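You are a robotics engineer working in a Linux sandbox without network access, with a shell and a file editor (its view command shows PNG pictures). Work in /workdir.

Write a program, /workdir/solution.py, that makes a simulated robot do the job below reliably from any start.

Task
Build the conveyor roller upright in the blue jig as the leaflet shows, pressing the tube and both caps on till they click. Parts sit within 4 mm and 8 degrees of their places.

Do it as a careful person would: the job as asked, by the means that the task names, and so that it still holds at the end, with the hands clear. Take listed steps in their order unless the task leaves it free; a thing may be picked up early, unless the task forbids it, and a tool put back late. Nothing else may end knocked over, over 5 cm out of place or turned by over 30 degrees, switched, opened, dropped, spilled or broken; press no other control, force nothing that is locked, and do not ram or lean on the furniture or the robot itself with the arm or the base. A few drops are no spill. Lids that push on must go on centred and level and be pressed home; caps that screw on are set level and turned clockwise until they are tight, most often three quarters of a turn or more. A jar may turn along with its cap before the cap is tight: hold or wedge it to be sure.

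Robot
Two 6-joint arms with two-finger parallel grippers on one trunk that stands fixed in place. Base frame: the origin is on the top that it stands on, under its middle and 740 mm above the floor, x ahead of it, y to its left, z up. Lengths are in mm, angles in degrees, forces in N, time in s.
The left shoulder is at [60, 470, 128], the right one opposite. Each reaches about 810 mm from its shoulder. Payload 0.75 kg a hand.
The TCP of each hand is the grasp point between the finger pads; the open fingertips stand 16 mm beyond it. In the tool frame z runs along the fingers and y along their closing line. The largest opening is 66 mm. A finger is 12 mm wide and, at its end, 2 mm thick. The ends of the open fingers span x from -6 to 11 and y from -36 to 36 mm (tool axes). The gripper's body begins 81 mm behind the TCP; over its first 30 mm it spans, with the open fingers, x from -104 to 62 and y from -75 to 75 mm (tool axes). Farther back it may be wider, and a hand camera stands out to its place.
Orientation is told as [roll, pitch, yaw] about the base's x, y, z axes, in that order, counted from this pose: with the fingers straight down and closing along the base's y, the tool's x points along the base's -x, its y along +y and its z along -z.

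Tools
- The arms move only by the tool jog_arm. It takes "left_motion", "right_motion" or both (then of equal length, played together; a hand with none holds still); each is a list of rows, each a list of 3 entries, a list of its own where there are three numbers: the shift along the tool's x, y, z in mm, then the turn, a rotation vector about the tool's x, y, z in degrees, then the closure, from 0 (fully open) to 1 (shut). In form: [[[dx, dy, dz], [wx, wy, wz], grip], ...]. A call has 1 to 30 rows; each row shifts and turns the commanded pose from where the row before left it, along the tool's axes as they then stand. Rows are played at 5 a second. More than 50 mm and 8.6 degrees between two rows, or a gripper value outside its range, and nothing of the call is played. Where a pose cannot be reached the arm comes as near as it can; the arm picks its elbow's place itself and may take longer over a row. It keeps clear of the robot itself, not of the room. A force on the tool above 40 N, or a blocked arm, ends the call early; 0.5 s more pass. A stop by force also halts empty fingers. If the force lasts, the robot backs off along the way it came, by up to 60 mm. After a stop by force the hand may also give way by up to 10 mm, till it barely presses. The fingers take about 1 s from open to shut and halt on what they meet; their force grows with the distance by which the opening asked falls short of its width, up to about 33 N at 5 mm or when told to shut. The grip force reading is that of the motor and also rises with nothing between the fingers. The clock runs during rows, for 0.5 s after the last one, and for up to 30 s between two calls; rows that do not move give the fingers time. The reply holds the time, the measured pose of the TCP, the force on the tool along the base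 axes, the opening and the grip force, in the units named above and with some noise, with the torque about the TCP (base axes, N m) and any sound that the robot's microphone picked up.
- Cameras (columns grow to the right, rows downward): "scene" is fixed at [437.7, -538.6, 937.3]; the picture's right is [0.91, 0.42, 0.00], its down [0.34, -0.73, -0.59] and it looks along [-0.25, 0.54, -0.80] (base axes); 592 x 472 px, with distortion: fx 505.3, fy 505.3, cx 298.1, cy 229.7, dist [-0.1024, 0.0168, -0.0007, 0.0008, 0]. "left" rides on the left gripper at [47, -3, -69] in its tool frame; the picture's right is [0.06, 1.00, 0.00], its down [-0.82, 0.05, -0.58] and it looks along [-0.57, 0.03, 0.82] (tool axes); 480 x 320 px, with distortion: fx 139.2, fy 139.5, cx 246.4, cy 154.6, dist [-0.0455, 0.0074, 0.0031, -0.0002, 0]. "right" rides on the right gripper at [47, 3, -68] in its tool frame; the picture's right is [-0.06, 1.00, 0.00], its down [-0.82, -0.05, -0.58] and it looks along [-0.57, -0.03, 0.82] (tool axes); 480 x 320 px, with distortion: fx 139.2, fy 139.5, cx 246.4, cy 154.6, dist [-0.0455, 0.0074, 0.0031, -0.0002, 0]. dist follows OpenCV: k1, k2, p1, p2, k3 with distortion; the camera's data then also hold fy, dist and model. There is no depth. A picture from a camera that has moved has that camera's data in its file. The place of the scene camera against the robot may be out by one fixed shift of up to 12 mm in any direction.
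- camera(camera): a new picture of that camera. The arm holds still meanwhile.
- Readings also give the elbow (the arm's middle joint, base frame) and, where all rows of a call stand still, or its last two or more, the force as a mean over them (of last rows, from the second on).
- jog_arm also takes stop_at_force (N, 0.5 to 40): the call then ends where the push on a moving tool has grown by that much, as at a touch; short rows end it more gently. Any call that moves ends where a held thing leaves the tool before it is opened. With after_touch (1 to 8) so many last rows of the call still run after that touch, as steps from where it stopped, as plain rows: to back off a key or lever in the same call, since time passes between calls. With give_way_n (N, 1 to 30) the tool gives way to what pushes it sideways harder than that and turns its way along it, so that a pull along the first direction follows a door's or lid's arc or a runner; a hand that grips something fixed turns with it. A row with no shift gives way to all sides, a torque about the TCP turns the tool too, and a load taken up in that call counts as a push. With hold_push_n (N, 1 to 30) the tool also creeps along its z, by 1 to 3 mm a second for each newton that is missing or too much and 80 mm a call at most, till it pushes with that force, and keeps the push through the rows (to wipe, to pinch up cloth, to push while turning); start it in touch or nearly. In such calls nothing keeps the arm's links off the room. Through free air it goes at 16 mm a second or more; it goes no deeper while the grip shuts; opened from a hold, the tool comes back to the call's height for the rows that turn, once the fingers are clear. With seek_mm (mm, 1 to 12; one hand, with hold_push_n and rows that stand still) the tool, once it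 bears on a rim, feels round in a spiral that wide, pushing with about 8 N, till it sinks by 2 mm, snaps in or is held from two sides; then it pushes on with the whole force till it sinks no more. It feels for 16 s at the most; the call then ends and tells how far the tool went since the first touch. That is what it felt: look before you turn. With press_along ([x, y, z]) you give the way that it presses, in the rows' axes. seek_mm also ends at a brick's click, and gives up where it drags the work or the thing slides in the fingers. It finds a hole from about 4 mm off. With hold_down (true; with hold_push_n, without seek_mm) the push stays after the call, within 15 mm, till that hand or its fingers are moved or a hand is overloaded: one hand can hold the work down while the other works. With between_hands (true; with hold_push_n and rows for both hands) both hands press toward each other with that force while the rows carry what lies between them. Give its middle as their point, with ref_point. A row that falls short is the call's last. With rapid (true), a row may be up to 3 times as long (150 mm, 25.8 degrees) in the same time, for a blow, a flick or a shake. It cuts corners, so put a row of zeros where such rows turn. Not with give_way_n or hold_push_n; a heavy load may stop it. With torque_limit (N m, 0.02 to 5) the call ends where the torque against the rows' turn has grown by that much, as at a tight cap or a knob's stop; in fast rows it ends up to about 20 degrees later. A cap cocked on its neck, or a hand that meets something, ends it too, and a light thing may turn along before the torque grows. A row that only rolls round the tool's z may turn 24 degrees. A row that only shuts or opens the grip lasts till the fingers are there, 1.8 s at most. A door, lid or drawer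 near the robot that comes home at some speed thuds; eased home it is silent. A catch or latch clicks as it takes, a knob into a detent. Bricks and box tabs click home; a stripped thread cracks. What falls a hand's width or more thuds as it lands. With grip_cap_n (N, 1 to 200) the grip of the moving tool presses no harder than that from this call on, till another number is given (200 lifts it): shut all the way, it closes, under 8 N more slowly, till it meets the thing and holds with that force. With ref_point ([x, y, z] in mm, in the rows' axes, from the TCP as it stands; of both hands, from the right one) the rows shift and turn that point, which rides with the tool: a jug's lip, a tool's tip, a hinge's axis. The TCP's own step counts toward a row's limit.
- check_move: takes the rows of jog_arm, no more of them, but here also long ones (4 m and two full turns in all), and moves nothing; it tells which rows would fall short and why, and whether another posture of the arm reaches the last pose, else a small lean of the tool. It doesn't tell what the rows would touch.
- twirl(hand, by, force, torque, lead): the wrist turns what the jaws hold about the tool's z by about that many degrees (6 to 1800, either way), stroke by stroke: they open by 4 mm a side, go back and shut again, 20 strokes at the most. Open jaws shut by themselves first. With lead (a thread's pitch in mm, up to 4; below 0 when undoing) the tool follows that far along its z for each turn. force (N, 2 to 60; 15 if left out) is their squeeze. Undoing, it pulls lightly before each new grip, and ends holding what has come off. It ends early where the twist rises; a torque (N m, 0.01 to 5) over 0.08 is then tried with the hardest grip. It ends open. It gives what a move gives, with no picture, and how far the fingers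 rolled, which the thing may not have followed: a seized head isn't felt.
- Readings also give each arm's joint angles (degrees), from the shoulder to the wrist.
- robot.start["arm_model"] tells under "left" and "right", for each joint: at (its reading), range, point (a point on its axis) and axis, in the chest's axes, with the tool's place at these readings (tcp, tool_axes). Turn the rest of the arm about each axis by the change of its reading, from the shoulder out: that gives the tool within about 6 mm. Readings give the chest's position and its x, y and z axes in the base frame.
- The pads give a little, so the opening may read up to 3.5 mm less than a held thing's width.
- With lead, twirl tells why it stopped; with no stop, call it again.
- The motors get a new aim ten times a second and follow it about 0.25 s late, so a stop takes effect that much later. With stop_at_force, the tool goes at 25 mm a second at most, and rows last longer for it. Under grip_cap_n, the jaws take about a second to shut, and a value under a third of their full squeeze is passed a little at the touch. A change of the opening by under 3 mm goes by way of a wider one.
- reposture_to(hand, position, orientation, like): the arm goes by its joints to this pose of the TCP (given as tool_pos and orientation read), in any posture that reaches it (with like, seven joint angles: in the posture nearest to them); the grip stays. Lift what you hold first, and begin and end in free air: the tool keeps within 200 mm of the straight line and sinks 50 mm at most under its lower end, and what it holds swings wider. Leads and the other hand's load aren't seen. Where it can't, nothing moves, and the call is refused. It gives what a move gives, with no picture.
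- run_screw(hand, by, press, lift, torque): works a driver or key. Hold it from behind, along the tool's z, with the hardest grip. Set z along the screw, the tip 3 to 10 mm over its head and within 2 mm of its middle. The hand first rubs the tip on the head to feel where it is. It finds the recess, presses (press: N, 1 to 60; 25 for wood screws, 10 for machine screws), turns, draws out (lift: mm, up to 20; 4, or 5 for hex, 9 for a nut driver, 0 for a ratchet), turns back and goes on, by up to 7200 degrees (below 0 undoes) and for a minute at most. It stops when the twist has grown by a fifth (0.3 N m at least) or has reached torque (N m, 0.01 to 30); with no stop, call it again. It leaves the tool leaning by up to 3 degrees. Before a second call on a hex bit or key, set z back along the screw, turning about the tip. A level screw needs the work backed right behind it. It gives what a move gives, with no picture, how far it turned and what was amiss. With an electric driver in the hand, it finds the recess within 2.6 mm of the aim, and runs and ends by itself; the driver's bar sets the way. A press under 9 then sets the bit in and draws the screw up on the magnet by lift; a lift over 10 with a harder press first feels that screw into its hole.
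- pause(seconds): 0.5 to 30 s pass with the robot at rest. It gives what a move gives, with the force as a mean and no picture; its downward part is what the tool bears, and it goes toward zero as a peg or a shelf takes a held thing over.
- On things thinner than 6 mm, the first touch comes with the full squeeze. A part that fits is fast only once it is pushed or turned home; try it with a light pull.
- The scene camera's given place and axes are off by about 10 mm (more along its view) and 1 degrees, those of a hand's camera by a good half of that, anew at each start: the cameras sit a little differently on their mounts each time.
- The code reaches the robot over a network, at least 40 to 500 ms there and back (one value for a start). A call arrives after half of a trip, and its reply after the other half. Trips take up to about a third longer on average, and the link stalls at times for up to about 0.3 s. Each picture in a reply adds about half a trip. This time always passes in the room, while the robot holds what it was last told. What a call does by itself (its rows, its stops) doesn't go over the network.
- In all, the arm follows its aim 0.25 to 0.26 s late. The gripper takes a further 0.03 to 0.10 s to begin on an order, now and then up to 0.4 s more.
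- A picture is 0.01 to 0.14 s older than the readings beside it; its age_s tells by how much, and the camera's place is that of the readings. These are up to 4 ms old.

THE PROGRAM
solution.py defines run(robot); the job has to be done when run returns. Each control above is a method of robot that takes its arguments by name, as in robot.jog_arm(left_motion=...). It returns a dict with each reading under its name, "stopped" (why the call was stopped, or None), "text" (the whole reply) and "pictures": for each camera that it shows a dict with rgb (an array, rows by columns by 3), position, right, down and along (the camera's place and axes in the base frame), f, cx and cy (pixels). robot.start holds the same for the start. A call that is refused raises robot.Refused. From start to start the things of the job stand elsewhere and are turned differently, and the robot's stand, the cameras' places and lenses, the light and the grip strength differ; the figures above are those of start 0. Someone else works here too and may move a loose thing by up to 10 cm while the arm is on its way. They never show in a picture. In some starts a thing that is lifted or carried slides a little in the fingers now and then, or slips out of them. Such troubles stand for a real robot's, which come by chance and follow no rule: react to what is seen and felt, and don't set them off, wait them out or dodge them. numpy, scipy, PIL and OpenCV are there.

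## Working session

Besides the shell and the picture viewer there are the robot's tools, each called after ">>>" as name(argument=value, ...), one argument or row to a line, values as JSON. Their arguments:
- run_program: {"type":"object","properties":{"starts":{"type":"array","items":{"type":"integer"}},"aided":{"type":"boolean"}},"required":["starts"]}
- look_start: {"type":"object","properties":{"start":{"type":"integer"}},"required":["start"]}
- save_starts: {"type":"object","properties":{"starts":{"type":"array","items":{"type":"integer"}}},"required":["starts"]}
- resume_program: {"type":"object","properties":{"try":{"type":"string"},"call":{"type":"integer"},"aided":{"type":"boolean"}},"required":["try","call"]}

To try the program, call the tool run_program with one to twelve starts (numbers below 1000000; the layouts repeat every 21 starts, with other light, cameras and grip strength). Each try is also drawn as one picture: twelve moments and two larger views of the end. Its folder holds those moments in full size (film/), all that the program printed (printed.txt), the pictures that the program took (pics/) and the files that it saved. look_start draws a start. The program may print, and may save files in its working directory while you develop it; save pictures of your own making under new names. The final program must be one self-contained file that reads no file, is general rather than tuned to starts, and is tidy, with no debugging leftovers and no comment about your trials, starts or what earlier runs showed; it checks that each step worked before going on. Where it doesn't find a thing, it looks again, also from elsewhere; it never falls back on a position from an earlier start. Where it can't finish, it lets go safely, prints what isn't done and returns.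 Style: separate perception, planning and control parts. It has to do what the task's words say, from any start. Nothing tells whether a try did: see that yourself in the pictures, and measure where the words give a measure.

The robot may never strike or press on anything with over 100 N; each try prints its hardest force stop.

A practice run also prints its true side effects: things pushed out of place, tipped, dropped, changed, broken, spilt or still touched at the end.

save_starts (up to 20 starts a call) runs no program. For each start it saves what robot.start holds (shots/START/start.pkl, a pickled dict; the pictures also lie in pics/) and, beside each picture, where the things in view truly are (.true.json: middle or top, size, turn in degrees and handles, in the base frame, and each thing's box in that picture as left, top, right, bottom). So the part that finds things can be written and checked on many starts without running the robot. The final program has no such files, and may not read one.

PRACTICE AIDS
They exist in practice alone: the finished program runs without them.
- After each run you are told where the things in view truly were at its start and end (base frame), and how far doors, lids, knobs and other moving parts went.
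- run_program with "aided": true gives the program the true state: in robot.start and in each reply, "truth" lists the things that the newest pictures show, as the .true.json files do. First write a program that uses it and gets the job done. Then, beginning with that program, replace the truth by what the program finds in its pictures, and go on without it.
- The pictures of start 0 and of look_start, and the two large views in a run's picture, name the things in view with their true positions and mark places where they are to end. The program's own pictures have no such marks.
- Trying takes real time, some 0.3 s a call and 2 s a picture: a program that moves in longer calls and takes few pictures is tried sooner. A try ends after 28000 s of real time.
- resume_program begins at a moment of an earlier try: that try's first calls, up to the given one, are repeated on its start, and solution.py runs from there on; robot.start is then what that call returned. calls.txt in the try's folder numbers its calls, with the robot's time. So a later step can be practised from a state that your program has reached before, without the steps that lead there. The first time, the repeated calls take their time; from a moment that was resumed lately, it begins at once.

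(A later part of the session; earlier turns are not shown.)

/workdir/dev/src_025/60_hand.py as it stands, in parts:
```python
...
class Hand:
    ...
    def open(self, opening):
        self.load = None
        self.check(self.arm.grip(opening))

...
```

>>> run_program(
  starts=[40,41,42,43,44,45,46,47,48,49,50,51],
  aided=true,
)

```text
start 40: the program ran to its end; ended at 365 s after 291 calls; force stops 0; side effects: none; picture: runs/028_start40/film.png
truly, at the start (base frame, mm): steel spindle middle [488.0, 375.0, 104.0], turned -135.0 degrees; black drive pulley middle [110.0, 287.0, 23.0], turned -15.0 degrees; roller tube middle [164.0, 59.0, 50.0], turned 66.0 degrees; yellow bearing cap middle [204.0, -142.0, 14.0], turned 121.0 degrees; red spindle cap middle [311.0, 281.0, 10.0], turned 146.0 degrees
truly, at the end (base frame, mm): black drive pulley middle [237.0, 201.0, 65.0], turned -2.0 degrees; roller tube middle [237.0, 201.0, 124.0], turned 112.0 degrees; yellow bearing cap middle [237.0, 201.0, 174.0], turned 108.0 degrees; red spindle cap middle [237.0, 202.0, 201.0], turned 55.0 degrees
Trying again: the camera doesn't show what was expected.
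The roller is built.

start 41: the program ran to its end; ended at 406 s after 270 calls; force stops 0; side effects: none; picture: runs/028_start41/film.png
truly, at the start (base frame, mm): steel spindle middle [488.0, 375.0, 104.0], turned -135.0 degrees; black drive pulley middle [179.0, 107.0, 23.0], turned -109.0 degrees; roller tube middle [88.0, 68.0, 50.0], turned -135.0 degrees; yellow bearing cap middle [274.0, 4.0, 14.0], turned -30.0 degrees; red spindle cap middle [549.0, 277.0, 10.0], turned 33.0 degrees
truly, at the end (base frame, mm): black drive pulley middle [237.0, 202.0, 65.0], turned -45.0 degrees; roller tube middle [237.0, 202.0, 124.0], turned -105.0 degrees; yellow bearing cap middle [237.0, 202.0, 174.0], turned -1.0 degrees; red spindle cap middle [237.0, 202.0, 201.0], turned -12.0 degrees
The roller is built.

start 42: the program ran to its end; ended at 377 s after 309 calls; force stops 0; side effects: none; picture: runs/028_start42/film.png
truly, at the start (base frame, mm): steel spindle middle [20.0, -260.0, 104.0], turned 90.0 degrees; black drive pulley middle [198.0, -257.0, 23.0], turned 83.0 degrees; roller tube middle [184.0, -149.0, 50.0], turned 144.0 degrees; yellow bearing cap middle [143.0, 116.0, 14.0], turned 69.0 degrees; red spindle cap middle [94.0, -254.0, 10.0], turned 130.0 degrees
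truly, at the end (base frame, mm): steel spindle middle [75.0, 40.0, 110.0], turned 76.0 degrees; black drive pulley middle [75.0, 40.0, 65.0], turned 153.0 degrees; roller tube middle [75.0, 40.0, 124.0], turned 129.0 degrees; yellow bearing cap middle [75.0, 40.0, 174.0], turned 27.0 degrees; red spindle cap middle [75.0, 40.0, 201.0], turned -158.0 degrees
The roller is built.

start 43: the program ran to its end; ended at 408 s after 335 calls; force stops 0; side effects: none; picture: runs/028_start43/film.png
truly, at the start (base frame, mm): steel spindle middle [488.0, 375.0, 104.0], turned -135.0 degrees; black drive pulley middle [244.0, 333.0, 23.0], turned -147.0 degrees; roller tube middle [89.0, 80.0, 50.0], turned -128.0 degrees; yellow bearing cap middle [182.0, -23.0, 14.0], turned 94.0 degrees; red spindle cap middle [404.0, 279.0, 10.0], turned -70.0 degrees
truly, at the end (base frame, mm): black drive pulley middle [237.0, 202.0, 65.0], turned -159.0 degrees; roller tube middle [237.0, 202.0, 124.0], turned -98.0 degrees; yellow bearing cap middle [237.0, 202.0, 174.0], turned 79.0 degrees; red spindle cap middle [237.0, 202.0, 201.0], turned -102.0 degrees
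Trying again: the camera doesn't show what was expected.
Trying again: the camera doesn't show what was expected.
A latch is open; pressing the red cap again.
The roller is built.

start 44: the program ran to its end; ended at 581 s after 415 calls; force stops 0; side effects: none; picture: runs/028_start44/film.png
truly, at the start (base frame, mm): steel spindle middle [488.0, 375.0, 104.0], turned -135.0 degrees; black drive pulley middle [185.0, 75.0, 23.0], turned -127.0 degrees; roller tube middle [150.0, -49.0, 50.0], turned 97.0 degrees; yellow bearing cap middle [69.0, 237.0, 14.0], turned -40.0 degrees; red spindle cap middle [137.0, 185.0, 10.0], turned 6.0 degrees; leaflet middle [441.0, 64.0, 133.0], turned -148.0 degrees
truly, at the end (base frame, mm): black drive pulley middle [237.0, 202.0, 65.0], turned -94.0 degrees; roller tube middle [237.0, 202.0, 124.0], turned 108.0 degrees; yellow bearing cap middle [237.0, 202.0, 174.0], turned -11.0 degrees; red spindle cap middle [237.0, 202.0, 201.0], turned 96.0 degrees
Trying again: the camera doesn't show what was expected.
Trying again: the pulley isn't where it was.
The tube isn't at its seat; taking it further down.
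The tube isn't at its seat; taking it further down.
The roller is built.

start 45: the program ran to its end; ended at 399 s after 321 calls; force stops 0; side effects: none; picture: runs/028_start45/film.png
truly, at the start (base frame, mm): steel spindle middle [304.0, -276.0, 104.0], turned 135.0 degrees; black drive pulley middle [155.0, -160.0, 23.0], turned -156.0 degrees; roller tube middle [37.0, -134.0, 50.0], turned -92.0 degrees; yellow bearing cap middle [232.0, 77.0, 14.0], turned -42.0 degrees; red spindle cap middle [402.0, -149.0, 10.0], turned -14.0 degrees
truly, at the end (base frame, mm): steel spindle middle [131.0, -25.0, 110.0], turned 165.0 degrees; black drive pulley middle [131.0, -25.0, 65.0], turned 177.0 degrees; roller tube middle [131.0, -25.0, 124.0], turned -108.0 degrees; yellow bearing cap middle [131.0, -25.0, 174.0], turned -43.0 degrees; red spindle cap middle [131.0, -25.0, 201.0], turned 16.0 degrees
Trying again: the camera doesn't show what was expected.
Trying again: the pulley isn't where it was.
The roller is built.

start 46: the program ran to its end; ended at 339 s after 285 calls; force stops 0; side effects: none; picture: runs/028_start46/film.png
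truly, at the start (base frame, mm): steel spindle middle [488.0, 375.0, 104.0], turned -135.0 degrees; black drive pulley middle [404.0, 356.0, 23.0], turned -106.0 degrees; roller tube middle [317.0, 281.0, 50.0], turned -1.0 degrees; yellow bearing cap middle [150.0, -88.0, 14.0], turned 149.0 degrees; red spindle cap middle [164.0, 116.0, 10.0], turned 71.0 degrees
truly, at the end (base frame, mm): black drive pulley middle [236.0, 202.0, 65.0], turned -149.0 degrees; roller tube middle [236.0, 202.0, 124.0], turned -31.0 degrees; yellow bearing cap middle [236.0, 202.0, 174.0], turned 164.0 degrees; red spindle cap middle [237.0, 202.0, 201.0], turned 88.0 degrees
The roller is built.

start 47: the program ran to its end; ended at 423 s after 278 calls; force stops 0; side effects: none; picture: runs/028_start47/film.png
truly, at the start (base frame, mm): steel spindle middle [488.0, 375.0, 104.0], turned -135.0 degrees; black drive pulley middle [561.0, 285.0, 23.0], turned 26.0 degrees; roller tube middle [142.0, 50.0, 50.0], turned 138.0 degrees; yellow bearing cap middle [34.0, -152.0, 14.0], turned 59.0 degrees; red spindle cap middle [210.0, 329.0, 10.0], turned -132.0 degrees; leaflet middle [322.0, -19.0, 133.0], turned -129.0 degrees
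truly, at the end (base frame, mm): black drive pulley middle [237.0, 202.0, 65.0], turned -21.0 degrees; roller tube middle [237.0, 202.0, 124.0], turned 154.0 degrees; yellow bearing cap middle [237.0, 202.0, 174.0], turned 88.0 degrees; red spindle cap middle [237.0, 202.0, 201.0], turned -179.0 degrees
The roller is built.

start 48: the program ran to its end; ended at 433 s after 321 calls; force stops 0; side effects: none; picture: runs/028_start48/film.png
truly, at the start (base frame, mm): steel spindle middle [488.0, 375.0, 104.0], turned -135.0 degrees; black drive pulley middle [250.0, 319.0, 23.0], turned -23.0 degrees; roller tube middle [106.0, 121.0, 50.0], turned -108.0 degrees; yellow bearing cap middle [50.0, -103.0, 14.0], turned -10.0 degrees; red spindle cap middle [367.0, 216.0, 10.0], turned 69.0 degrees; leaflet middle [485.0, 46.0, 133.0], turned -137.0 degrees
truly, at the end (base frame, mm): black drive pulley middle [237.0, 201.0, 65.0], turned -36.0 degrees; roller tube middle [237.0, 201.0, 124.0], turned -77.0 degrees; yellow bearing cap middle [237.0, 201.0, 174.0], turned -56.0 degrees; red spindle cap middle [237.0, 201.0, 201.0], turned 41.0 degrees
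A latch is open; pressing the tube again.
A latch is open; pressing the red cap again.
The roller is built.

start 49: the program ran to its end; ended at 374 s after 280 calls; force stops 0; side effects: none; picture: runs/028_start49/film.png
truly, at the start (base frame, mm): steel spindle middle [488.0, 445.0, 104.0], turned -135.0 degrees; black drive pulley middle [431.0, 349.0, 23.0], turned 53.0 degrees; roller tube middle [51.0, 106.0, 50.0], turned -136.0 degrees; yellow bearing cap middle [67.0, -59.0, 14.0], turned -142.0 degrees; red spindle cap middle [354.0, 220.0, 10.0], turned -132.0 degrees; leaflet middle [406.0, 37.0, 133.0], turned -133.0 degrees
truly, at the end (base frame, mm): black drive pulley middle [237.0, 272.0, 65.0], turned 23.0 degrees; roller tube middle [237.0, 272.0, 124.0], turned -107.0 degrees; yellow bearing cap middle [237.0, 272.0, 174.0], turned -112.0 degrees; red spindle cap middle [237.0, 272.0, 201.0], turned 167.0 degrees
The roller is built.

start 50: the program ran to its end; ended at 352 s after 295 calls; force stops 0; side effects: none; picture: runs/028_start50/film.png
truly, at the start (base frame, mm): steel spindle middle [70.0, -310.0, 104.0], turned 90.0 degrees; black drive pulley middle [159.0, -162.0, 23.0], turned -141.0 degrees; roller tube middle [247.0, 108.0, 50.0], turned 150.0 degrees; yellow bearing cap middle [43.0, 154.0, 14.0], turned 66.0 degrees; red spindle cap middle [120.0, -248.0, 10.0], turned -102.0 degrees
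truly, at the end (base frame, mm): steel spindle middle [125.0, -10.0, 110.0], turned 105.0 degrees; black drive pulley middle [125.0, -10.0, 65.0], turned -140.0 degrees; roller tube middle [125.0, -10.0, 124.0], turned 137.0 degrees; yellow bearing cap middle [125.0, -10.0, 174.0], turned 99.0 degrees; red spindle cap middle [125.0, -10.0, 201.0], turned -87.0 degrees
The roller is built.

start 51: the program ran to its end; ended at 352 s after 278 calls; force stops 0; side effects: none; picture: runs/028_start51/film.png
truly, at the start (base frame, mm): steel spindle middle [488.0, 375.0, 104.0], turned -135.0 degrees; black drive pulley middle [374.0, 260.0, 23.0], turned 62.0 degrees; roller tube middle [163.0, 81.0, 50.0], turned 4.0 degrees; yellow bearing cap middle [24.0, 151.0, 14.0], turned -26.0 degrees; red spindle cap middle [526.0, 150.0, 10.0], turned -95.0 degrees; leaflet middle [320.0, -63.0, 133.0], turned -130.0 degrees
truly, at the end (base frame, mm): black drive pulley middle [236.0, 202.0, 65.0], turned 35.0 degrees; roller tube middle [236.0, 202.0, 124.0], turned 19.0 degrees; yellow bearing cap middle [236.0, 202.0, 174.0], turned -24.0 degrees; red spindle cap middle [236.0, 201.0, 201.0], turned 160.0 degrees
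The roller is built.
```

```bash
cd /workdir/runs; for s in 40 41 42 43 44 45 46 47 48 49 50 51; do echo "--- $s"; grep -E "PRINT|!!|END" 028_start$s/debug.txt | cut -c1-200; done
```

```text
--- 40
   !! jog_arm call 177 t 222.2 stopped None heard snap
PRINT Trying again: the camera doesn't show what was expected.
   !! jog_arm call 240 t 300.5 stopped None heard snap
   !! jog_arm call 284 t 354.5 stopped None heard snap
PRINT The roller is built.
END real 521 cpu 51
--- 41
   !! jog_arm call 171 t 254.1 stopped None heard snap
   !! jog_arm call 217 t 329.0 stopped stopped in row 3 (left hand): it sank and bears again, or is held from two sides; the commanded pose is now the measured one heard snap
   !! jog_arm call 263 t 392.6 stopped None heard snap
PRINT The roller is built.
END real 594 cpu 44
--- 42
   !! jog_arm call 190 t 239.6 stopped None heard snap
   !! jog_arm call 250 t 298.2 stopped None heard snap
   !! jog_arm call 301 t 362.5 stopped None heard snap
PRINT The roller is built.
END real 564 cpu 52
--- 43
   !! jog_arm call 196 t 236.1 stopped None heard snap
PRINT Trying again: the camera doesn't show what was expected.
PRINT Trying again: the camera doesn't show what was expected.
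   !! jog_arm call 259 t 313.2 stopped None heard snap
PRINT A latch is open; pressing the red cap again.
   !! jog_arm call 329 t 397.9 stopped None heard snap
PRINT The roller is built.
END real 639 cpu 74
--- 44
PRINT Trying again: the camera doesn't show what was expected.
PRINT Trying again: the pulley isn't where it was.
   !! jog_arm call 221 t 312.0 stopped None heard snap
PRINT The tube isn't at its seat; taking it further down.
   !!extra jog_arm {'the left tool went since the first touch': [-1.5, -5.0, -1.7]}
PRINT The tube isn't at its seat; taking it further down.
   !!extra jog_arm {'the left tool went since the first touch': [3.6, 0.1, -1.2]}
   !!extra jog_arm {'the left tool went since the first touch': [0.9, 6.1, -1.7]}
   !! jog_arm call 361 t 510.8 stopped None heard snap
   !! jog_arm call 408 t 568.5 stopped None heard snap
PRINT The roller is built.
END real 819 cpu 81
--- 45
PRINT Trying again: the camera doesn't show what was expected.
PRINT Trying again: the pulley isn't where it was.
   !! jog_arm call 212 t 278.9 stopped None heard snap
   !! jog_arm call 266 t 332.4 stopped None heard snap
   !! jog_arm call 314 t 387.0 stopped None heard snap
PRINT The roller is built.
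END real 586 cpu 57
--- 46
   !! jog_arm call 183 t 224.9 stopped None heard snap
   !! jog_arm call 232 t 279.6 stopped None heard snap
   !! jog_arm call 278 t 327.0 stopped None heard snap
PRINT The roller is built.
END real 535 cpu 44
--- 47
   !! jog_arm call 177 t 276.5 stopped None heard snap
   !! jog_arm call 226 t 345.7 stopped None heard snap
   !! jog_arm call 271 t 409.5 stopped None heard snap
PRINT The roller is built.
END real 622 cpu 48
--- 48
   !! jog_arm call 181 t 253.4 stopped None heard snap
   !! jog_arm call 230 t 317.4 stopped None heard snap, pop
PRINT A latch is open; pressing the tube again.
   !! jog_arm call 247 t 338.6 stopped None heard snap
PRINT A latch is open; pressing the red cap again.
   !! jog_arm call 315 t 422.1 stopped None heard snap
PRINT The roller is built.
END real 628 cpu 50
--- 49
   !! jog_arm call 179 t 245.5 stopped None heard snap
   !! jog_arm call 231 t 309.4 stopped None heard snap
   !! jog_arm call 273 t 362.3 stopped None heard snap
PRINT The roller is built.
END real 540 cpu 46
--- 50
   !! jog_arm call 185 t 225.2 stopped None heard snap
   !! jog_arm call 238 t 279.9 stopped None heard snap
   !! jog_arm call 288 t 340.0 stopped None heard snap
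PRINT The roller is built.
END real 515 cpu 45
--- 51
   !! jog_arm call 175 t 226.6 stopped None heard snap
   !! jog_arm call 225 t 284.4 stopped None heard snap
   !! jog_arm call 271 t 340.3 stopped None heard snap
PRINT The roller is built.
END real 527 cpu 45
```

```bash
cd /workdir/runs; show(){ f=028_start$1/debug.txt; for n in $(grep -n "PRINT Trying again: the camera" $f | cut -d: -f1); do echo "--- $1 line $n"; sed -n "$((n-$2)),$((n+$3))p" $f | cut -c1-250; done; }; show 40 12 14; show 43 10 8
```

```text
--- 40 line 235
  pic32 target True d [-0.1 -0.  -0. ] yaw 0.0 dskew [-0.  -0.3 -0. ] own [ 0.  -0.1  0.  -0.  -0.1 -0.   0.2  0.5 -5. ] sup [ 60  71 100  94] [ 53  59  30 100] skew [ 0.2 -2.2  2.3] base [237.4 208.9   1.6]
== fetch yellow cap left real 355 truth ([204.0, -142.0, 14.0], 0)
  plan ('left', 5.0, array([ 202. , -142.5,   37.4,  -75. ,   25. ]), True) pose [ 202.3 -143.6    0. ] [0. 0. 1.]
   grip 66.0 -> 65.9 0.1
      follow t230.6 c184 p [240.  206.8 252. ] err [-0.3 -0.2  2. ] [-0.  0.  0.] F [-1.8  1.3 -4.3] w 65.9
      follow t235.4 c185 p [172.8 -16.2 249.6] err [-0.1  0.9 -0.4] [0.4 0.1 0.3] F [-1.1  8.4 -2.8] w 65.9
      follow t238.8 c186 p [ 201.9 -142.3  110.7] err [-0.1  0.2 -1.7] [-0.  -0.  -0.2] F [-2.6 12.8 -2.5] w 65.9
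  pic33 target True d [ 2.4 -1.1 -3.7] yaw 0.0 dskew [-0.2 -0.2  0. ] own [] sup [78] [232] skew [-0.6 -2.6  2.1] base [ 212.4 -133.6   -3.7]
 - grasp None
      grasp t241.4 c188 p [ 213.2 -132.4   49.4] err [ 1.   0.2 -1.5] [ 0.2 -0.2  0.1] F [ 0.6 -2.3  2.5] w 65.9
  pic34 target False d [-0. -0.  0.] yaw 0.0 dskew [ 0. -0.  0.] own [] sup [0] [234] skew [-0.6 -2.6  2.1] base [ 212.4 -133.6   -3.7]
  pic34 target False d [0. 0. 0.] yaw 0.0 dskew [-0. -0.  0.] own [] sup [0] [234] skew [-0.6 -2.6  2.1] base [ 212.4 -133.6   -3.7]
PRINT Trying again: the camera doesn't show what was expected.
      relax t242.9 c190 p [ 213.5 -131.9   48.5] err [ 0.3  0.5 -0.9] [0.1 0.1 0.1] F [ 1.6 -4.1  0.3] w 65.9
   grip 66.0 -> 65.9 0.0
      rise t246.2 c192 p [ 212.8 -131.7  194.3] err [-0.6  0.5  0.8] [-0.   0.1 -0. ] F [-3.3 13.8 -4.7] w 65.9
== fetch yellow cap left real 374 truth ([243.0, -83.0, 14.0], 0)
  plan ('left', 7.5, array([ 211.7, -132.9,   37.4,  -45. ,   25. ]), True) pose [ 212.4 -133.6    0. ] [ 0. -0.  1.]
   grip 66.0 -> 65.9 0.1
      follow t250.5 c194 p [183.8 -14.6 195.5] err [0.7 0.  0.8] [-0.1 -0.  -0. ] F [ 2.1 -8.2  2.4] w 65.9
      follow t252.5 c195 p [181.  -14.8 192.2] err [-1.   0.1  2.2] [-0.4 -0.1 -0.2] F [-0.8  6.1 -2. ] w 65.9
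      follow t254.5 c196 p [ 211.9 -130.3  108.5] err [ 0.2  2.6 -3.9] [ 0.4  0.5 -0.2] F [-3.1 12.9 -3.2] w 65.9
  pic35 target False d [26.6 11.8  3.5] yaw -0.0 dskew [ 1.3  0.6 -0.3] own [] sup [10] [237] skew [-0.5 -2.5  2.1] base [ 212.4 -133.6    0. ]
  pic35 target False d [23.8 17.7  2.9] yaw 0.0 dskew [ 3.3  0.5 -0.2] own [] sup [13] [236] skew [-0.5 -2.5  2.1] base [ 212.4 -133.6    0. ]
== fetch yellow cap left real 383 truth ([243.0, -83.0, 14.0], 0)
  plan ('left', 1.7, array([252.8, -73. ,  37. , -60. ,  15. ]), True) pose [252.5 -72.5   0. ] [0. 0. 1.]
   grip 66.0 -> 65.9 0.1
--- 43 line 290
      follow t263.8 c219 p [175.6 -30.6 128.6] err [ 0.1  0.1 -1.4] [-0.1 -0.2  0. ] F [-0.8  0.4 -3.8] w 34.2 foot [176.6 -27.3  92.8]
      follow t268.6 c220 p [253.7 159.2 276.1] err [-2.3  0.5  3.6] [-0.4 -0.2 -0.3] F [ 2.9 -5.8  1.1] w 34.2 foot [251.8 162.5 240.3]
  pic39 load True (array([-0.9, -0.1,  1.6,  0.6, -2.1,  0. ]), 69, 199) [56] H [ 1.6 -0.4 37.5] slant -2.9 truth ([254.0, 166.0, 253.0], 1)
  pic39 target True d [ 1.3  3.1 -7.6] yaw -0.2 dskew [-0.9 -0.3 -0.1] own [-0.4  0.3  0.   0.   0.   0.   0.1 -0.  -0. ] sup [69 32  0 50] [76 53  0 88] skew [-0.6  1.5 -0.7] base [235.4 199.7  -5.9]
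  pic39 target True d [ 2.4  4.  -8.1] yaw -0.1 dskew [-1.2 -0.3 -0.1] own [-0.2  0.2  0.   0.   0.   0.   0.1  0.   0. ] sup [72 33  0 48] [76 53  0 88] skew [-0.6  1.5 -0.7] base [235.4 199.7  -5.9]
 - peep ([254.0, 166.0, 253.0], 1)
      peep t271.4 c222 p [259.4 161.4 257.1] err [ 0.4 -0.6 -1.3] [-0.  -0.2  0.2] F [ 0.6 -1.3  3.4] w 34.2 foot [257.7 164.4 219.8]
  pic40 load True (array([ 0. , -0. ,  0.4,  0.7,  0.3,  0. ]), 71, 198) [62] H [ 1.8 -0.8 37.9] slant -2.7 truth ([259.0, 169.0, 235.0], 3)
  pic40 target False d [-0.6  0.   0.1] yaw 0.1 dskew [-0.   0.  -0.1] own [ 0.  0.  0.  0.  0.  0. -0.  0.  0.] sup [64 25  0 50] [64 43  0 87] skew [-0.6  1.5 -0.7] base [235.4 199.7  -5.9]
  pic40 target False d [-1.2 -0.6 -0.4] yaw 0.5 dskew [ 0.8 -0.1  0. ] own [-0.  0. -0.  0.  0.  0.  0. -0.  0.] sup [61 27  0 51] [65 43  0 87] skew [-0.6  1.5 -0.7] base [235.4 199.7  -5.9]
PRINT Trying again: the camera doesn't show what was expected.
      relax t273.3 c224 p [259.  161.4 256.6] err [-0.4  0.  -0.5] [-0.   0.2  0. ] F [-1.5  1.2 -3.2] w 34.2 foot [256.7 164.4 218.9]
      rise t274.1 c225 p [259.2 161.  264.1] err [ 0.2 -0.4 -0.9] [-0.3 -0.1  0. ] F [-4.7  7.5 -6.5] w 34.2 foot [257.  163.8 226.4]
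== deliver yellow cap left real 436 truth ([259.0, 168.0, 242.0], 3)
      follow t279.1 c226 p [279.6 197.9 276.3] err [0.9 1.4 1.9] [-0.2 -0.4  0.2] F [ 4.8 -7.3  4.2] w 34.2 foot [276.3 197.  238.6]
  pic41 load True (array([ 0.5,  0.4, -1.4, -0.2,  1.1,  0. ]), 70, 197) [59] H [ 2.8 -0.3 36.5] slant -1.6 truth ([277.0, 201.0, 254.0], 2)
  pic41 target False d [ 0.8  1.5 -0.5] yaw -0.0 dskew [-1.1 -0.8 -0.1] own [-0.1  0.   0.   0.   0.   0.  -0.3  0.2 -0. ] sup [65 25  0 51] [66 43  0 88] skew [ 0.2  1.8 -0.6] base [234.1 196.6   1.7]
  pic41 target False d [ 1.2  1.9 -0.7] yaw -0.1 dskew [-1.2 -0.9 -0. ] own [ 0.1 -0.   0.   0.   0.   0.  -0.2  0.1 -0. ] sup [66 27  0 51] [66 43  0 88] skew [ 0.2  1.8 -0.6] base [234.1 196.6   1.7]
PRINT Trying again: the camera doesn't show what was expected.
--- 43 line 298
  pic40 target False d [-0.6  0.   0.1] yaw 0.1 dskew [-0.   0.  -0.1] own [ 0.  0.  0.  0.  0.  0. -0.  0.  0.] sup [64 25  0 50] [64 43  0 87] skew [-0.6  1.5 -0.7] base [235.4 199.7  -5.9]
  pic40 target False d [-1.2 -0.6 -0.4] yaw 0.5 dskew [ 0.8 -0.1  0. ] own [-0.  0. -0.  0.  0.  0.  0. -0.  0.] sup [61 27  0 51] [65 43  0 87] skew [-0.6  1.5 -0.7] base [235.4 199.7  -5.9]
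PRINT Trying again: the camera doesn't show what was expected.
      relax t273.3 c224 p [259.  161.4 256.6] err [-0.4  0.  -0.5] [-0.   0.2  0. ] F [-1.5  1.2 -3.2] w 34.2 foot [256.7 164.4 218.9]
      rise t274.1 c225 p [259.2 161.  264.1] err [ 0.2 -0.4 -0.9] [-0.3 -0.1  0. ] F [-4.7  7.5 -6.5] w 34.2 foot [257.  163.8 226.4]
== deliver yellow cap left real 436 truth ([259.0, 168.0, 242.0], 3)
      follow t279.1 c226 p [279.6 197.9 276.3] err [0.9 1.4 1.9] [-0.2 -0.4  0.2] F [ 4.8 -7.3  4.2] w 34.2 foot [276.3 197.  238.6]
  pic41 load True (array([ 0.5,  0.4, -1.4, -0.2,  1.1,  0. ]), 70, 197) [59] H [ 2.8 -0.3 36.5] slant -1.6 truth ([277.0, 201.0, 254.0], 2)
  pic41 target False d [ 0.8  1.5 -0.5] yaw -0.0 dskew [-1.1 -0.8 -0.1] own [-0.1  0.   0.   0.   0.   0.  -0.3  0.2 -0. ] sup [65 25  0 51] [66 43  0 88] skew [ 0.2  1.8 -0.6] base [234.1 196.6   1.7]
  pic41 target False d [ 1.2  1.9 -0.7] yaw -0.1 dskew [-1.2 -0.9 -0. ] own [ 0.1 -0.   0.   0.   0.   0.  -0.2  0.1 -0. ] sup [66 27  0 51] [66 43  0 88] skew [ 0.2  1.8 -0.6] base [234.1 196.6   1.7]
PRINT Trying again: the camera doesn't show what was expected.
      relax t282.2 c228 p [279.2 198.2 275.8] err [-0.4  0.3 -0.5] [-0.1  0.2  0.2] F [ 0.1 -1.2 -1. ] w 34.2 foot [274.6 197.1 239.5]
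      rise t283.0 c229 p [279.1 198.2 275.8] err [-0.1  0.   0. ] [0. 0. 0.] F [ 2.2 -2.8  1.5] w 34.2 foot [274.5 197.1 239.5]
== deliver yellow cap left real 451 truth ([277.0, 201.0, 254.0], 2)
      follow t284.2 c230 p [278.8 198.3 298.7] err [-0.3  0.1 -1.3] [-0.1  0.1 -0.1] F [-4.2  6.5 -6.7] w 34.2 foot [274.1 197.9 262.4]
      follow t289.0 c231 p [212.4 156.1 297.2] err [ 0.7 -2.4 -2.8] [ 0.6  0.4 -0. ] F [ 2.  -1.5 -2.2] w 34.2 foot [213.8 159.9 260.8]
      follow t290.0 c232 p [209.7 162.5 279.4] err [-2.   4.   6.3] [-1.1 -0.7 -0.2] F [ 5.  -8.3  4.5] w 34.2 foot [211.8 165.3 243. ]
  pic42 load True (array([-0.1, -0.2,  0.2, -0.2,  0.1, -0. ]), 81, 197) [81] H [ 2.8 -0.4 36.7] slant -1.5 truth ([214.0, 169.0, 256.0], 0)
  pic42 target True d [ 0.5  2.5 -7.4] yaw 0.2 dskew [ 0.7 -0.5  0.1] own [-0.1 -0.2  0.   0.   0.   0.  -0.   0.  -0. ] sup [65 48  0 52] [76 49  0 88] skew [ 0.8  1.3 -0.6] base [234.6 199.1  -5.7]
```

```bash
cd /workdir/runs; show(){ f=028_start$1/debug.txt; for n in $(grep -n "PRINT Trying again: the camera" $f | cut -d: -f1); do echo "--- $1 line $n"; sed -n "$((n-$2)),$((n+$3))p" $f | cut -c1-250; done; }; show 44 16 24; show 45 16 24
```

```text
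--- 44 line 117
   grip 34 -> 34.3 0.0
      rise t125.7 c82 p [239.1 202.4 242.7] err [-0.1 -0.1 -0.3] [-0.2 -0.2 -0.1] F [-1.2  1.1 -4.7] w 34.3
== inspect spindle left real 233 truth ([237.0, 202.0, 110.0], 0)
  pic17 target True d [ 0.2 -0.1 -0.1] yaw 0.0 dskew [ 0.  -0.   0.1] own [ 0.3  0.5 -4.2] sup [55 58] [145  85] skew [-0.3 -0.   2.6] base [237.  205.5   0.3]
  pic17 target True d [ 1.3 -2.8 -6.3] yaw -3.9 dskew [ 0.1 -0.2 -0. ] own [-0.2  0.5 -0.7] sup [57 59] [145  87] skew [-0.3 -0.   2.6] base [237.  205.5   0.3]
== fetch pulley left real 235 truth ([185.0, 75.0, 23.0], 0)
  plan ('left', 0.7, array([ 180.5,   74.8,   50. , -105. ,    0. ]), True) pose [181.3  77.7   0. ] [0. 0. 1.]
   grip 66.0 -> 66.0 0.0
      follow t131.0 c86 p [239.  204.  248.9] err [ 0.1  1.2 -1.1] [0.1 0.1 0.1] F [-3.1  3.  -3.4] w 66.0
      follow t133.9 c87 p [165.5 126.4 249.7] err [ 0.5  0.7 -0.3] [-0.1  0.1  0.1] F [-2.1  5.9 -5.8] w 66.0
      follow t136.0 c88 p [179.4  75.6 122.6] err [-1.1  0.8 -2.4] [ 0.6  0.3 -0.1] F [ 1.1 -2.2  4. ] w 66.0
  pic18 target True d [-0.9  0.3  0.8] yaw -0.0 dskew [0.1 0.4 0. ] own [] sup [71] [199] skew [-0.1  0.1  3. ] base [186.6  77.8   0.8]
 - grasp None
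      grasp t138.4 c90 p [186.3  75.2  71.7] err [ 0.5  0.3 -0.1] [0.3 0.1 0. ] F [-0.1 -1.4  2.6] w 66.0
  pic19 target False d [ 0. -0.  0.] yaw 0.0 dskew [-0.  0.  0.] own [] sup [0] [198] skew [-0.1  0.1  3. ] base [186.6  77.8   0.8]
  pic19 target False d [7.9 1.4 0.2] yaw -0.0 dskew [ 0.5 -0.3 -0. ] own [] sup [4] [196] skew [-0.1  0.1  3. ] base [186.6  77.8   0.8]
PRINT Trying again: the camera doesn't show what was expected.
      relax t139.9 c92 p [186.8  75.6  70.3] err [ 0.5  0.4 -1.4] [-0.1  0.   0.2] F [ 0.   2.3 -3. ] w 66.0
   grip 66.0 -> 66.0 0.1
      rise t143.5 c94 p [186.8  75.3 243.9] err [ 0.  -0.2  0.9] [-0.3 -0.   0. ] F [-2.9  8.3 -5.3] w 66.0
== fetch pulley left real 254 truth ([112.0, 131.0, 23.0], 0)
  plan ('left', 0.9, array([187.6,  76.8,  51.1, -45. ,  10. ]), True) pose [186.6  77.8   0. ] [-0.  0.  1.]
   grip 66.0 -> 66.0 0.0
      follow t150.5 c96 p [187.7  77.3 188.8] err [ 0.1  0.5 -1.2] [ 0.   0.1 -0.2] F [ 1.9 -7.   3.2] w 66.0
      follow t151.9 c97 p [187.8  76.8 127.6] err [0.2 0.  1.5] [-0.1 -0.2  0.4] F [ 0.4 -0.7  3.1] w 66.0
  pic20 target False d [ 22.1 -11.8   2. ] yaw 0.0 dskew [ 0.4  1.1 -0. ] own [] sup [14] [214] skew [-0.2 -0.1  3. ] base [186.6  77.8   0. ]
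  pic20 target False d [ 19.3 -27.2   1.1] yaw 0.0 dskew [-1.   2.9  0. ] own [] sup [19] [216] skew [-0.2 -0.1  3. ] base [186.6  77.8   0. ]
PRINT Trying again: the pulley isn't where it was.
      relax t154.1 c99 p [187.7  77.1 126.4] err [-0.1  0.3 -1.2] [ 0.1  0.1 -0. ] F [-1.1  2.6 -2.7] w 66.0
   grip 66.0 -> 66.0 0.0
      rise t157.1 c101 p [187.7  77.6 242.9] err [-0.1  0.7 -0.1] [-0.3  0.1  0.1] F [-1.9  5.4 -4.6] w 66.0
== search pulley left real 268 truth ([112.0, 131.0, 23.0], 0)
      follow t162.9 c103 p [347.6 468.3 333.9] err [-2.4 -1.7  3.9] [ 0.  -1.1 -0.3] F [ 1.   0.7 -4. ] w 66.0
      follow t164.0 c105 p [351.1 470.7 329.7] err [ 1.1  0.7 -0.3] [0.  0.4 0.1] F [-4.9  0.  -5.9] w 66.0
      follow t167.9 c107 p [284.7 283.5 329.7] err [ 2.5 -0.1 -0.3] [-0.1  0.1  0.1] F [ 3.4 -2.2  4.2] w 66.0
      follow t171.9 c109 p [111.1 185.  329.9] err [ 0.7  0.6 -0.1] [-0.1  0.1 -0.1] F [ 1.3 -4.4  5.9] w 66.0
      follow t178.6 c111 p [352.2 467.8 328.3] err [ 2.2 -2.2 -1.7] [0.1 0.2 0. ] F [3.8 0.1 4. ] w 66.0
== examine pulley left real 294 truth ([112.0, 131.0, 23.0], 0)
   grip 66.0 -> 66.0 0.0
      follow t181.9 c113 p [346.1 468.1 331.6] err [-3.9 -0.1  3.4] [-0.1 -0.7  0. ] F [ 5.2 -0.9  5.9] w 66.0
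      follow t186.8 c114 p [105.8 184.4 249.2] err [ 1.7  1.  -0.8] [ 0.2  0.  -0.2] F [ 0.3 -2.4  3.3] w 66.0
--- 45 line 94
      relax t101.4 c67 p [129.6 -22.5 163.4] err [0.  0.2 0.1] [ 0.1 -0.   0. ] F [0.5 3.1 0.4] w 10.9 foot [128.9 -25.3  13.5]
   grip 34 -> 33.9 0.0
      rise t104.6 c69 p [129.8 -23.5 243. ] err [ 0. -1.  0.] [ 0.1 -0.   0. ] F [ -1.5 -10.5  -5.3] w 33.9
== inspect spindle right real 195 truth ([131.0, -25.0, 110.0], 0)
  pic15 target True d [-0.  -0.1 -0.1] yaw -0.0 dskew [-0.  -0.3  0. ] own [-0.6  0.2 -0.6] sup [85 72] [141  80] skew [0.4 0.3 3.1] base [128.2 -29.1  -2.1]
== fetch pulley right real 197 truth ([155.0, -160.0, 23.0], 0)
  plan ('right', 1.5, array([ 152.7, -158.4,   51.1,  105. ,   10. ]), True) pose [ 153.1 -159.7    0. ] [0. 0. 1.]
   grip 66.0 -> 65.9 0.0
      follow t109.4 c73 p [126.2 -45.7 242.9] err [-0.1 -0.6  2.5] [ 0.8  0.7 -0.1] F [ 2.2 10.4  4.7] w 65.9
      follow t112.2 c74 p [ 152.9 -155.6  136.5] err [0.2 2.8 6.5] [ 1.2  0.4 -0.3] F [2.8 6.2 1.2] w 65.9
      follow t113.0 c75 p [ 151.6 -159.   125.6] err [-1.1 -0.6 -0.5] [ 0.2  0.7 -0.3] F [1.1 0.5 4.9] w 65.9
  pic16 target True d [1.8 0.8 0.3] yaw 0.0 dskew [ 0.1  0.8 -0. ] own [] sup [71] [203] skew [0.8 0.1 3.1] base [ 154.3 -161.7    0.3]
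 - grasp None
      grasp t115.3 c77 p [ 153.  -160.6   73.4] err [-1.  -0.3  1. ] [ 0.1  0.2 -0.1] F [-0.4  1.1  4.2] w 65.9
  pic17 target False d [0.3 0.4 0.2] yaw 0.0 dskew [ 0.  0. -0.] own [] sup [4] [204] skew [0.8 0.1 3.1] base [ 154.3 -161.7    0.3]
  pic17 target False d [-14.1   4.2   6.7] yaw 0.0 dskew [0.9 1.5 0. ] own [] sup [10] [199] skew [0.8 0.1 3.1] base [ 154.3 -161.7    0.3]
PRINT Trying again: the camera doesn't show what was expected.
      relax t116.8 c79 p [ 153.2 -161.2   73. ] err [ 0.2 -0.6 -0.4] [-0.1  0.1  0. ] F [-1.9 -0.7 -2.2] w 65.9
   grip 66.0 -> 65.9 0.0
      rise t120.2 c81 p [ 153.8 -161.9  241.5] err [ 0.5 -0.7 -1.5] [-0.  -0.   0.2] F [-0.6 -2.5 -5.1] w 65.9
== fetch pulley right real 215 truth ([73.0, -195.0, 23.0], 0)
  plan ('right', 1.7, array([ 155.5, -161. ,   51.1,   30. ,   10. ]), True) pose [ 154.3 -161.7    0. ] [ 0. -0.  1.]
   grip 66.0 -> 65.9 0.1
      follow t124.3 c83 p [ 155.  -161.2  243.2] err [1.  0.2 0.1] [0.3 0.  0.2] F [ 1.  -0.8 -0.7] w 65.9
      follow t125.5 c84 p [ 156.2 -161.2  189.6] err [ 0.7 -0.2 -0.4] [-0.1  0.1 -0.2] F [-0.4  1.6  3.1] w 65.9
      follow t128.8 c85 p [ 155.2 -159.7  125.2] err [-0.3  1.3 -0.9] [-0.1  0.1  0. ] F [0.8 1.3 4.3] w 65.9
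  pic18 target False d [ 2.7 -0.7  0.2] yaw 0.0 dskew [-0.1  0.1  0. ] own [] sup [1] [203] skew [ 0.7 -0.3  3.1] base [ 154.3 -161.7    0. ]
  pic18 target False d [-0.4 34.   3.8] yaw 0.0 dskew [ 3.1  1.8 -0.1] own [] sup [14] [206] skew [ 0.7 -0.3  3.1] base [ 154.3 -161.7    0. ]
PRINT Trying again: the pulley isn't where it was.
      relax t130.8 c87 p [ 154.7 -160.6  124. ] err [-0.5 -0.9 -1.2] [-0.1  0.  -0. ] F [-0.1 -0.7 -2.1] w 65.9
   grip 66.0 -> 65.9 0.1
      rise t133.6 c89 p [ 154.4 -161.5  241.4] err [-0.3 -0.9 -1.6] [-0.2 -0.1 -0. ] F [-0.7 -2.6 -4.4] w 65.9
== search pulley right real 230 truth ([73.0, -195.0, 23.0], 0)
      follow t138.9 c91 p [ 348.2 -469.6  328.3] err [-1.8  0.4 -1.7] [-0.   0.2 -0. ] F [-7.2 -0.8 -7. ] w 65.9
      follow t139.9 c93 p [ 350.9 -470.3  327.3] err [ 0.9 -0.3 -2.7] [-0.   0.5 -0.1] F [-5.5 -0.9 -6. ] w 65.9
      follow t143.7 c95 p [ 283.1 -284.5  328.1] err [ 0.9 -0.9 -1.9] [-0.3  0.3 -0.1] F [ 0.1 -0.3 -4.2] w 65.9
      follow t147.4 c97 p [ 109.5 -183.4  330.3] err [-0.9  1.   0.3] [ 0.1 -0.   0.2] F [ 0.1  1.1 -1.2] w 65.9
      follow t154.0 c99 p [ 350.2 -468.2  331.3] err [0.2 1.8 1.3] [-0.  -0.1  0.3] F [ 5.3 -0.5  2.9] w 65.9
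== examine pulley right real 254 truth ([73.0, -195.0, 23.0], 0)
   grip 66.0 -> 65.9 0.1
      follow t161.1 c101 p [  70.6 -196.3  128.8] err [ 1.1 -1.  -1.2] [-0.1 -0.  -0.3] F [-0.2  1.3  4.2] w 65.9
```

```bash
cd /workdir/runs/028_start43; ls ov_04[012]*; python -c "
from PIL import Image
fs=['ov_040_T1.jpg','ov_041_T1.jpg','ov_042_T1.jpg']
import glob
ims=[Image.open(glob.glob(f[:7]+'T*')[0]) for f in fs]
w=sum(i.width for i in ims); m=Image.new('RGB',(w,ims[0].height)); x=0
for i in ims: m.paste(i,(x,0)); x+=i.width
m.save('/tmp/m.png')"; grep -n "deliver red" debug.txt; sed -n "$(grep -n 'deliver red' debug.txt | cut -d: -f1),\$p" debug.txt | cut -c1-220
```

```text
ov_040_L1.jpg
ov_040_T1.jpg
ov_040_T2.jpg
ov_041_L1.jpg
ov_041_T1.jpg
ov_041_T2.jpg
ov_042_L1.jpg
ov_042_T1.jpg
ov_042_T2.jpg
371:== deliver red cap left real 545 truth ([403.0, 278.0, 55.0], 0)
== deliver red cap left real 545 truth ([403.0, 278.0, 55.0], 0)
      follow t344.6 c282 p [404.  275.3 190.3] err [-1.   0.8  0.3] [-0.4  0.2 -0. ] F [ 0.  -1.3 -4.2] w 19.6 foot [403.1 275.6 166.4]
      follow t349.4 c283 p [249.5 174.6 255.3] err [0.8 0.5 1.5] [-0.3 -0.   0.2] F [-0.2 -0.3 -4.5] w 19.6 foot [248.5 176.3 231.4]
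  pic51 load True (array([-0.2,  0. ,  0.7,  0.1, -0.8,  0. ]), 64, 34) (array([-4.3,  0. ,  5.2, -0.2, 10.6,  0. ]), 93, 32) [8, 14] H [-0.5  0.1 29.3] slant 8.0 truth ([250.0, 181.0, 245.0], 2)
  pic51 target True d [-0.7  2.   6.7] yaw 0.5 dskew [-0.4  0.2 -0. ] own [-0.8 -0.2 -0.   0.   0.   0.   0.   0.   0.   0.5  0.2  0.1] sup [63 49  0  0 68] [ 57  51   0   0 181] skew [-0.2  2.  -0.6] base [233.8 200.7  
  pic51 target True d [-0.6  2.   6.9] yaw 0.5 dskew [-0.4  0.2 -0. ] own [-0.8 -0.3 -0.   0.   0.   0.   0.2  0.1  0.   0.4  0.1  0. ] sup [66 50  0 58 68] [ 57  51   0  17 182] skew [-0.2  2.  -0.6] base [233.8 200.7  
 - peep ([250.0, 181.0, 245.0], 2)
      peep t353.5 c285 p [243.3 181.7 259.2] err [-0.9 -0.5  1.6] [ 0.   0.1 -0.1] F [ 3.8 -5.6  3.9] w 19.6 foot [245.5 177.8 230.3]
  pic52 load True (array([-0. ,  0. ,  0.1,  0. ,  0. , -0. ]), 93, 33) [18] H [-0.5  0.1 29.4] slant 8.0 truth ([244.0, 186.0, 248.0], 8)
  pic52 target True d [ 0.8 -0.6  0.5] yaw -0.4 dskew [-0.1 -0.1  0.3] own [-0.1 -0.   0.   0.   0.   0.   0.3  0.2 -0.  -0.1 -0.   0. ] sup [57 25  0 45 76] [ 52  55   0  11 180] skew [-0.3  1.9 -0.3] base [234.6 200.1 
  pic52 target True d [ 0.9 -0.8 -3.6] yaw -0.5 dskew [-0.3 -0.1 -0. ] own [-0.7 -0.6 -0.   0.5  0.4  0.   1.   0.9  0.1 -0.7 -0.6 -0. ] sup [76 47 92 77 26] [ 52  55  26  22 199] skew [-0.3  1.9 -0.3] base [234.6 200.1 
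 - enter ([244.0, 186.0, 248.0], 8)
      enter t356.6 c287 p [231.8 203.  257.2] err [-0.9  0.1  1. ] [-0.3 -0.2 -0. ] F [ 4.3 -6.6  4.1] w 19.6 foot [234.2 198.9 228.2]
  pic53 load True (array([ 0.2, -0. , -0.2, -0.1, -0.3,  0. ]), 93, 32) [17] H [-0.4  0.1 29.1] slant 7.7 truth ([233.0, 207.0, 246.0], 8)
  pic53 target True d [ 0.2 -0.3 -0.2] yaw -0.1 dskew [-0.1 -0.2 -0. ] own [-0.1 -0.1  0.   0.1 -0.1  0.   0.1  0.2 -0.  -0.1 -0.1 -0. ] sup [57 27 60 68 64] [ 66  54  41  19 174] skew [-0.4  1.8 -0.3] base [234.7 199.8 
      lower t358.0 c289 p [232.8 203.3 251.4] err [-0.   0.5 -1.3] [ 0.2 -0.1  0.1] F [-0.6 -2.   2.7] w 19.6 foot [234.9 199.7 222.6]
      lower t358.8 c290 p [233.2 202.4 248.4] err [ 0.4 -0.4  0.2] [ 0.  -0.  -0.2] F [ 1.8 -3.4  3.8] w 19.6 foot [235.3 198.7 219.6]
      lower t359.6 c291 p [233.  202.4 245. ] err [ 0.2 -0.4  1.3] [-0.2 -0.   0.2] F [ 5.3 -5.6  3.7] w 19.6 foot [235.1 198.6 216.2]
      lower t360.4 c292 p [232.6 203.4 242.5] err [-0.2  0.6  0.6] [-0.2 -0.2 -0.1] F [ 1.4 -3.   4.1] w 19.6 foot [234.8 199.6 213.7]
      lower t361.2 c293 p [232.3 203.7 237.9] err [-0.5  0.9 -1. ] [-0.  -0.1 -0.1] F [ 0.6 -1.4  3.7] w 19.6 foot [234.4 199.9 209.1]
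      lower t361.9 c294 p [232.4 203.7 234.1] err [-0.4  0.9 -1.7] [ 0.  -0.  -0.1] F [ 0.5 -1.3  3.8] w 19.6 foot [234.5 200.  205.3]
      lower t362.7 c295 p [233.4 202.7 232.4] err [ 0.6 -0.1 -0.4] [ 0. -0. -0.] F [1.4 0.7 3.3] w 19.6 foot [235.5 199.  203.6]
      lower t363.5 c296 p [233.  203.1 228.5] err [ 0.2  0.3 -1.2] [-0.  -0.1 -0. ] F [ 3.6 -5.8  3.5] w 19.6 foot [235.1 199.3 199.7]
      lower t364.4 c297 p [233.2 202.2 226.6] err [ 0.4 -0.6 -0.1] [-0.4 -0.3 -0.1] F [ 1.8 -1.6  7.8] w 19.6 foot [235.4 198.3 197.8]
 - push_home ([235.0, 207.0, 215.0], 8)
      press c298 p [233.  202.5 226.5] F [-0.1 -2.1  9.4] w 19.6
      press c299 p [233.3 202.  226.5] F [-0.2 -1.7 10.1] w 19.6
      press c300 p [233.4 201.2 224.5] F [ 2.3 -3.1  9.3] w 19.6
      press c301 p [233.4 201.4 223.6] F [ 2.2 -3.4 10. ] w 19.6
      press c302 p [232.2 203.1 219.4] F [ 1.4 -2.1  3.3] w 19.6
      press c303 p [232.1 203.1 218.6] F [ 1.3 -1.5  3.4] w 19.6
      press c304 p [232.7 202.2 217.6] F [ 0.  -0.6  5.1] w 19.6
      press c305 p [232.7 202.5 215.9] F [-0.2 -0.8  4.1] w 19.6
      press c306 p [233.  202.  215.1] F [ 0.7 -1.8  4.9] w 19.6
      press c307 p [233.4 201.4 213.9] F [ 1.  -2.4  8.4] w 19.6
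 - let_go ([235.0, 206.0, 203.0], 8)
      relax t373.0 c308 p [233.4 201.4 213.8] err [ 0.   0.  -0.1] [0. 0. 0.] F [ 1.6 -1.9  3.9] w 19.6 foot [235.6 197.4 185. ]
   grip 42.4 -> 42.6 0.1
      rise t375.2 c310 p [232.8 201.3 240.7] err [-0.5 -0.1 -2.3] [ 0.   0.1 -0.1] F [-0.8  1.4 -3.8] w 42.6
== inspect red cap left real 607 truth ([237.0, 201.0, 202.0], 0)
  pic54 target True d [ 0.3 -0.7 -0.2] yaw -0.0 dskew [-0.1 -0.   0. ] own [-0.1 -0.1  0.  -0.1  0.2  0.   0.1  0.1 -0.  -0.1 -0.1  0.   0.4 -0.1 -3.4] sup [42  0 67 68 60 63] [ 66   0  46  19 143  49] skew [-0.5  1.7 -0
  pic54 target True d [-0.8  0.2 -0.3] yaw -2.5 dskew [ 0.2  0.7 -0. ] own [-0.   0.   0.  -0.2 -0.2 -0.   0.1  0.1 -0.  -0.   0.   0.   0.4  0.1 -2.8] sup [59  0 59 51 67 67] [ 64   0  44  31 142  49] skew [-0.5  1.7 -0
== press_again red cap left real 610 truth ([237.0, 201.0, 202.0], 0)
PRINT A latch is open; pressing the red cap again.
== look_over_stack red cap left real 610 truth ([237.0, 201.0, 202.0], 0)
   grip 42.4 -> 42.6 0.0
      follow t380.5 c314 p [232.1 201.8 251.6] err [-0.5  0.1  1.6] [-0.  0.  0.] F [-1.7  3.1 -4.6] w 42.6
      follow t381.5 c315 p [235.8 197.3 248.7] err [-0.3 -0.2 -2.3] [-0.  -0.1 -0.2] F [-3.8  5.8 -4.9] w 42.6
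  pic55 target True d [-0.2 -0.9 -0.6] yaw -3.9 dskew [-0.5  0.2 -0.1] own [ 0.   0.   0.  -0.2 -0.  -0.   0.1  0.2 -0.  -0.1 -0.   0.   0.2 -0.1 -0. ] sup [ 64   0 100  54  63  45] [ 53   0  14  11 136  48] skew [-0.3  
  pic55 target True d [-0.6 -0.9 -0.8] yaw -4.4 dskew [-0.3  0.2 -0.1] own [ 0.   0.   0.  -0.1 -0.1 -0.   0.1 -0.  -0.  -0.   0.   0.   0.   0.1 -0. ] sup [62  0 96 50 64 47] [ 54   0  29  10 139  48] skew [-0.3  2.  -0
 - grasp None
      grasp t386.3 c317 p [236.  196.2 235.2] err [ 0.5  0.3 -2.3] [ 0.1  0.1 -0.1] F [ 1.3 -0.4  4.4] w 42.6
  pic56 target True d [-0.2 -0.  -0.2] yaw -0.0 dskew [-0.  0.  0.] own [ 0.   0.   0.  -0.  -0.1 -0.  -0.   0.  -0.   0.   0.   0.   0.   0.  -0. ] sup [57  0 90 54 72 50] [ 52   0  31  11 137  48] skew [-0.3  2.1 -0.7]
  pic56 target True d [-0.2  0.5 -1.4] yaw 1.0 dskew [-0.1  0.3  0. ] own [ 0.   0.   0.  -0.2 -0.1 -0.  -0.   0.  -0.   0.1  0.   0.   0.1  0.  -0. ] sup [65  0 89 66 63 56] [ 52   0  28  12 132  48] skew [-0.3  2.1 -0.
      lower t388.3 c319 p [235.6 195.8 225.2] err [ 0.1 -0.  -0. ] [ 0.1  0.1 -0.2] F [ 3.  -3.2  4.2] w 42.6
      lower t389.1 c320 p [235.8 195.3 216.1] err [ 0.3 -0.5  0.9] [-0.2 -0.1  0.1] F [ 2.3 -2.9  4. ] w 42.6
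  pic57 target True d [ 0.4 -0.2 -1. ] yaw 0.1 dskew [-0.1  0.  -0. ] own [ 0.   0.   0.  -0.  -0.1 -0.   0.  -0.   0.  -0.  -0.   0.1 -0.  -0.  -0.1] sup [59  0 90 69 65 66] [ 52   0  32  13 130  48] skew [-0.3  2.1 -0.
  pic57 target True d [ 0.7 -0.4 -2.6] yaw 0.9 dskew [-0.2 -0.   0. ] own [ 0.   0.   0.  -0.1 -0.  -0.  -0.  -0.  -0.   0.  -0.   0.1  0.1 -0.  -0.1] sup [65  0 87 69 60 85] [ 52   0  33  13 130  48] skew [-0.3  2.1 -0.
      settle t391.7 c322 p [235.9 195.5 214.9] err [ 0.1 -0.1  0.8] [-0.1 -0.1  0.1] F [ 0.8 -3.2  3.1] w 42.6
      relax t392.5 c323 p [236.2 195.8 214.7] err [ 0.3  0.3 -0.2] [ 0.  -0.1  0. ] F [ 0.  -0.8  0. ] w 42.6
   grip 0 -> 19.6 28.6
 - push_home ([237.0, 202.0, 202.0], 0)
      press c325 p [236.4 195.7 214.9] F [ 0.9 -0.5  1.6] w 19.6
      press c326 p [236.7 195.1 214.7] F [ 1.9 -3.   4.6] w 19.6
      press c327 p [237.  194.6 214.4] F [ 3.  -4.6 10. ] w 19.6
      press c328 p [236.8 194.8 214.4] F [ 4.3 -4.8 12.2] w 19.6
   !! jog_arm call 329 t 397.9 stopped None heard snap
      press c329 p [236.3 195.5 213.5] F [ 4.1 -4.5 12.8] w 19.6
 - let_go ([237.0, 201.0, 201.0], 1)
      relax t398.7 c330 p [236.1 195.8 213.5] err [-0.2  0.3  0. ] [-0.1 -0.  -0. ] F [-0.3  0.9  0.3] w 19.6 foot [234.7 198.2 189.9]
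   grip 42.4 -> 42.6 0.0
      rise t401.1 c332 p [236.1 195.8 241.9] err [ 0.   0.  -1.1] [0.1 0.  0. ] F [-1.8  2.9 -4.6] w 42.6
PRINT The roller is built.
      follow t403.3 c334 p [215.8 227.4 300.7] err [-0.9  1.4  0.7] [ 0.1 -0.1  0. ] F [-0.2  0.3 -5.4] w 42.6
      follow t408.1 c335 p [350.4 469.6 329.4] err [ 0.4 -0.4 -0.6] [ 0.1  0.4 -0.1] F [-5.6  0.5 -6.7] w 42.6
END real 639 cpu 74
```

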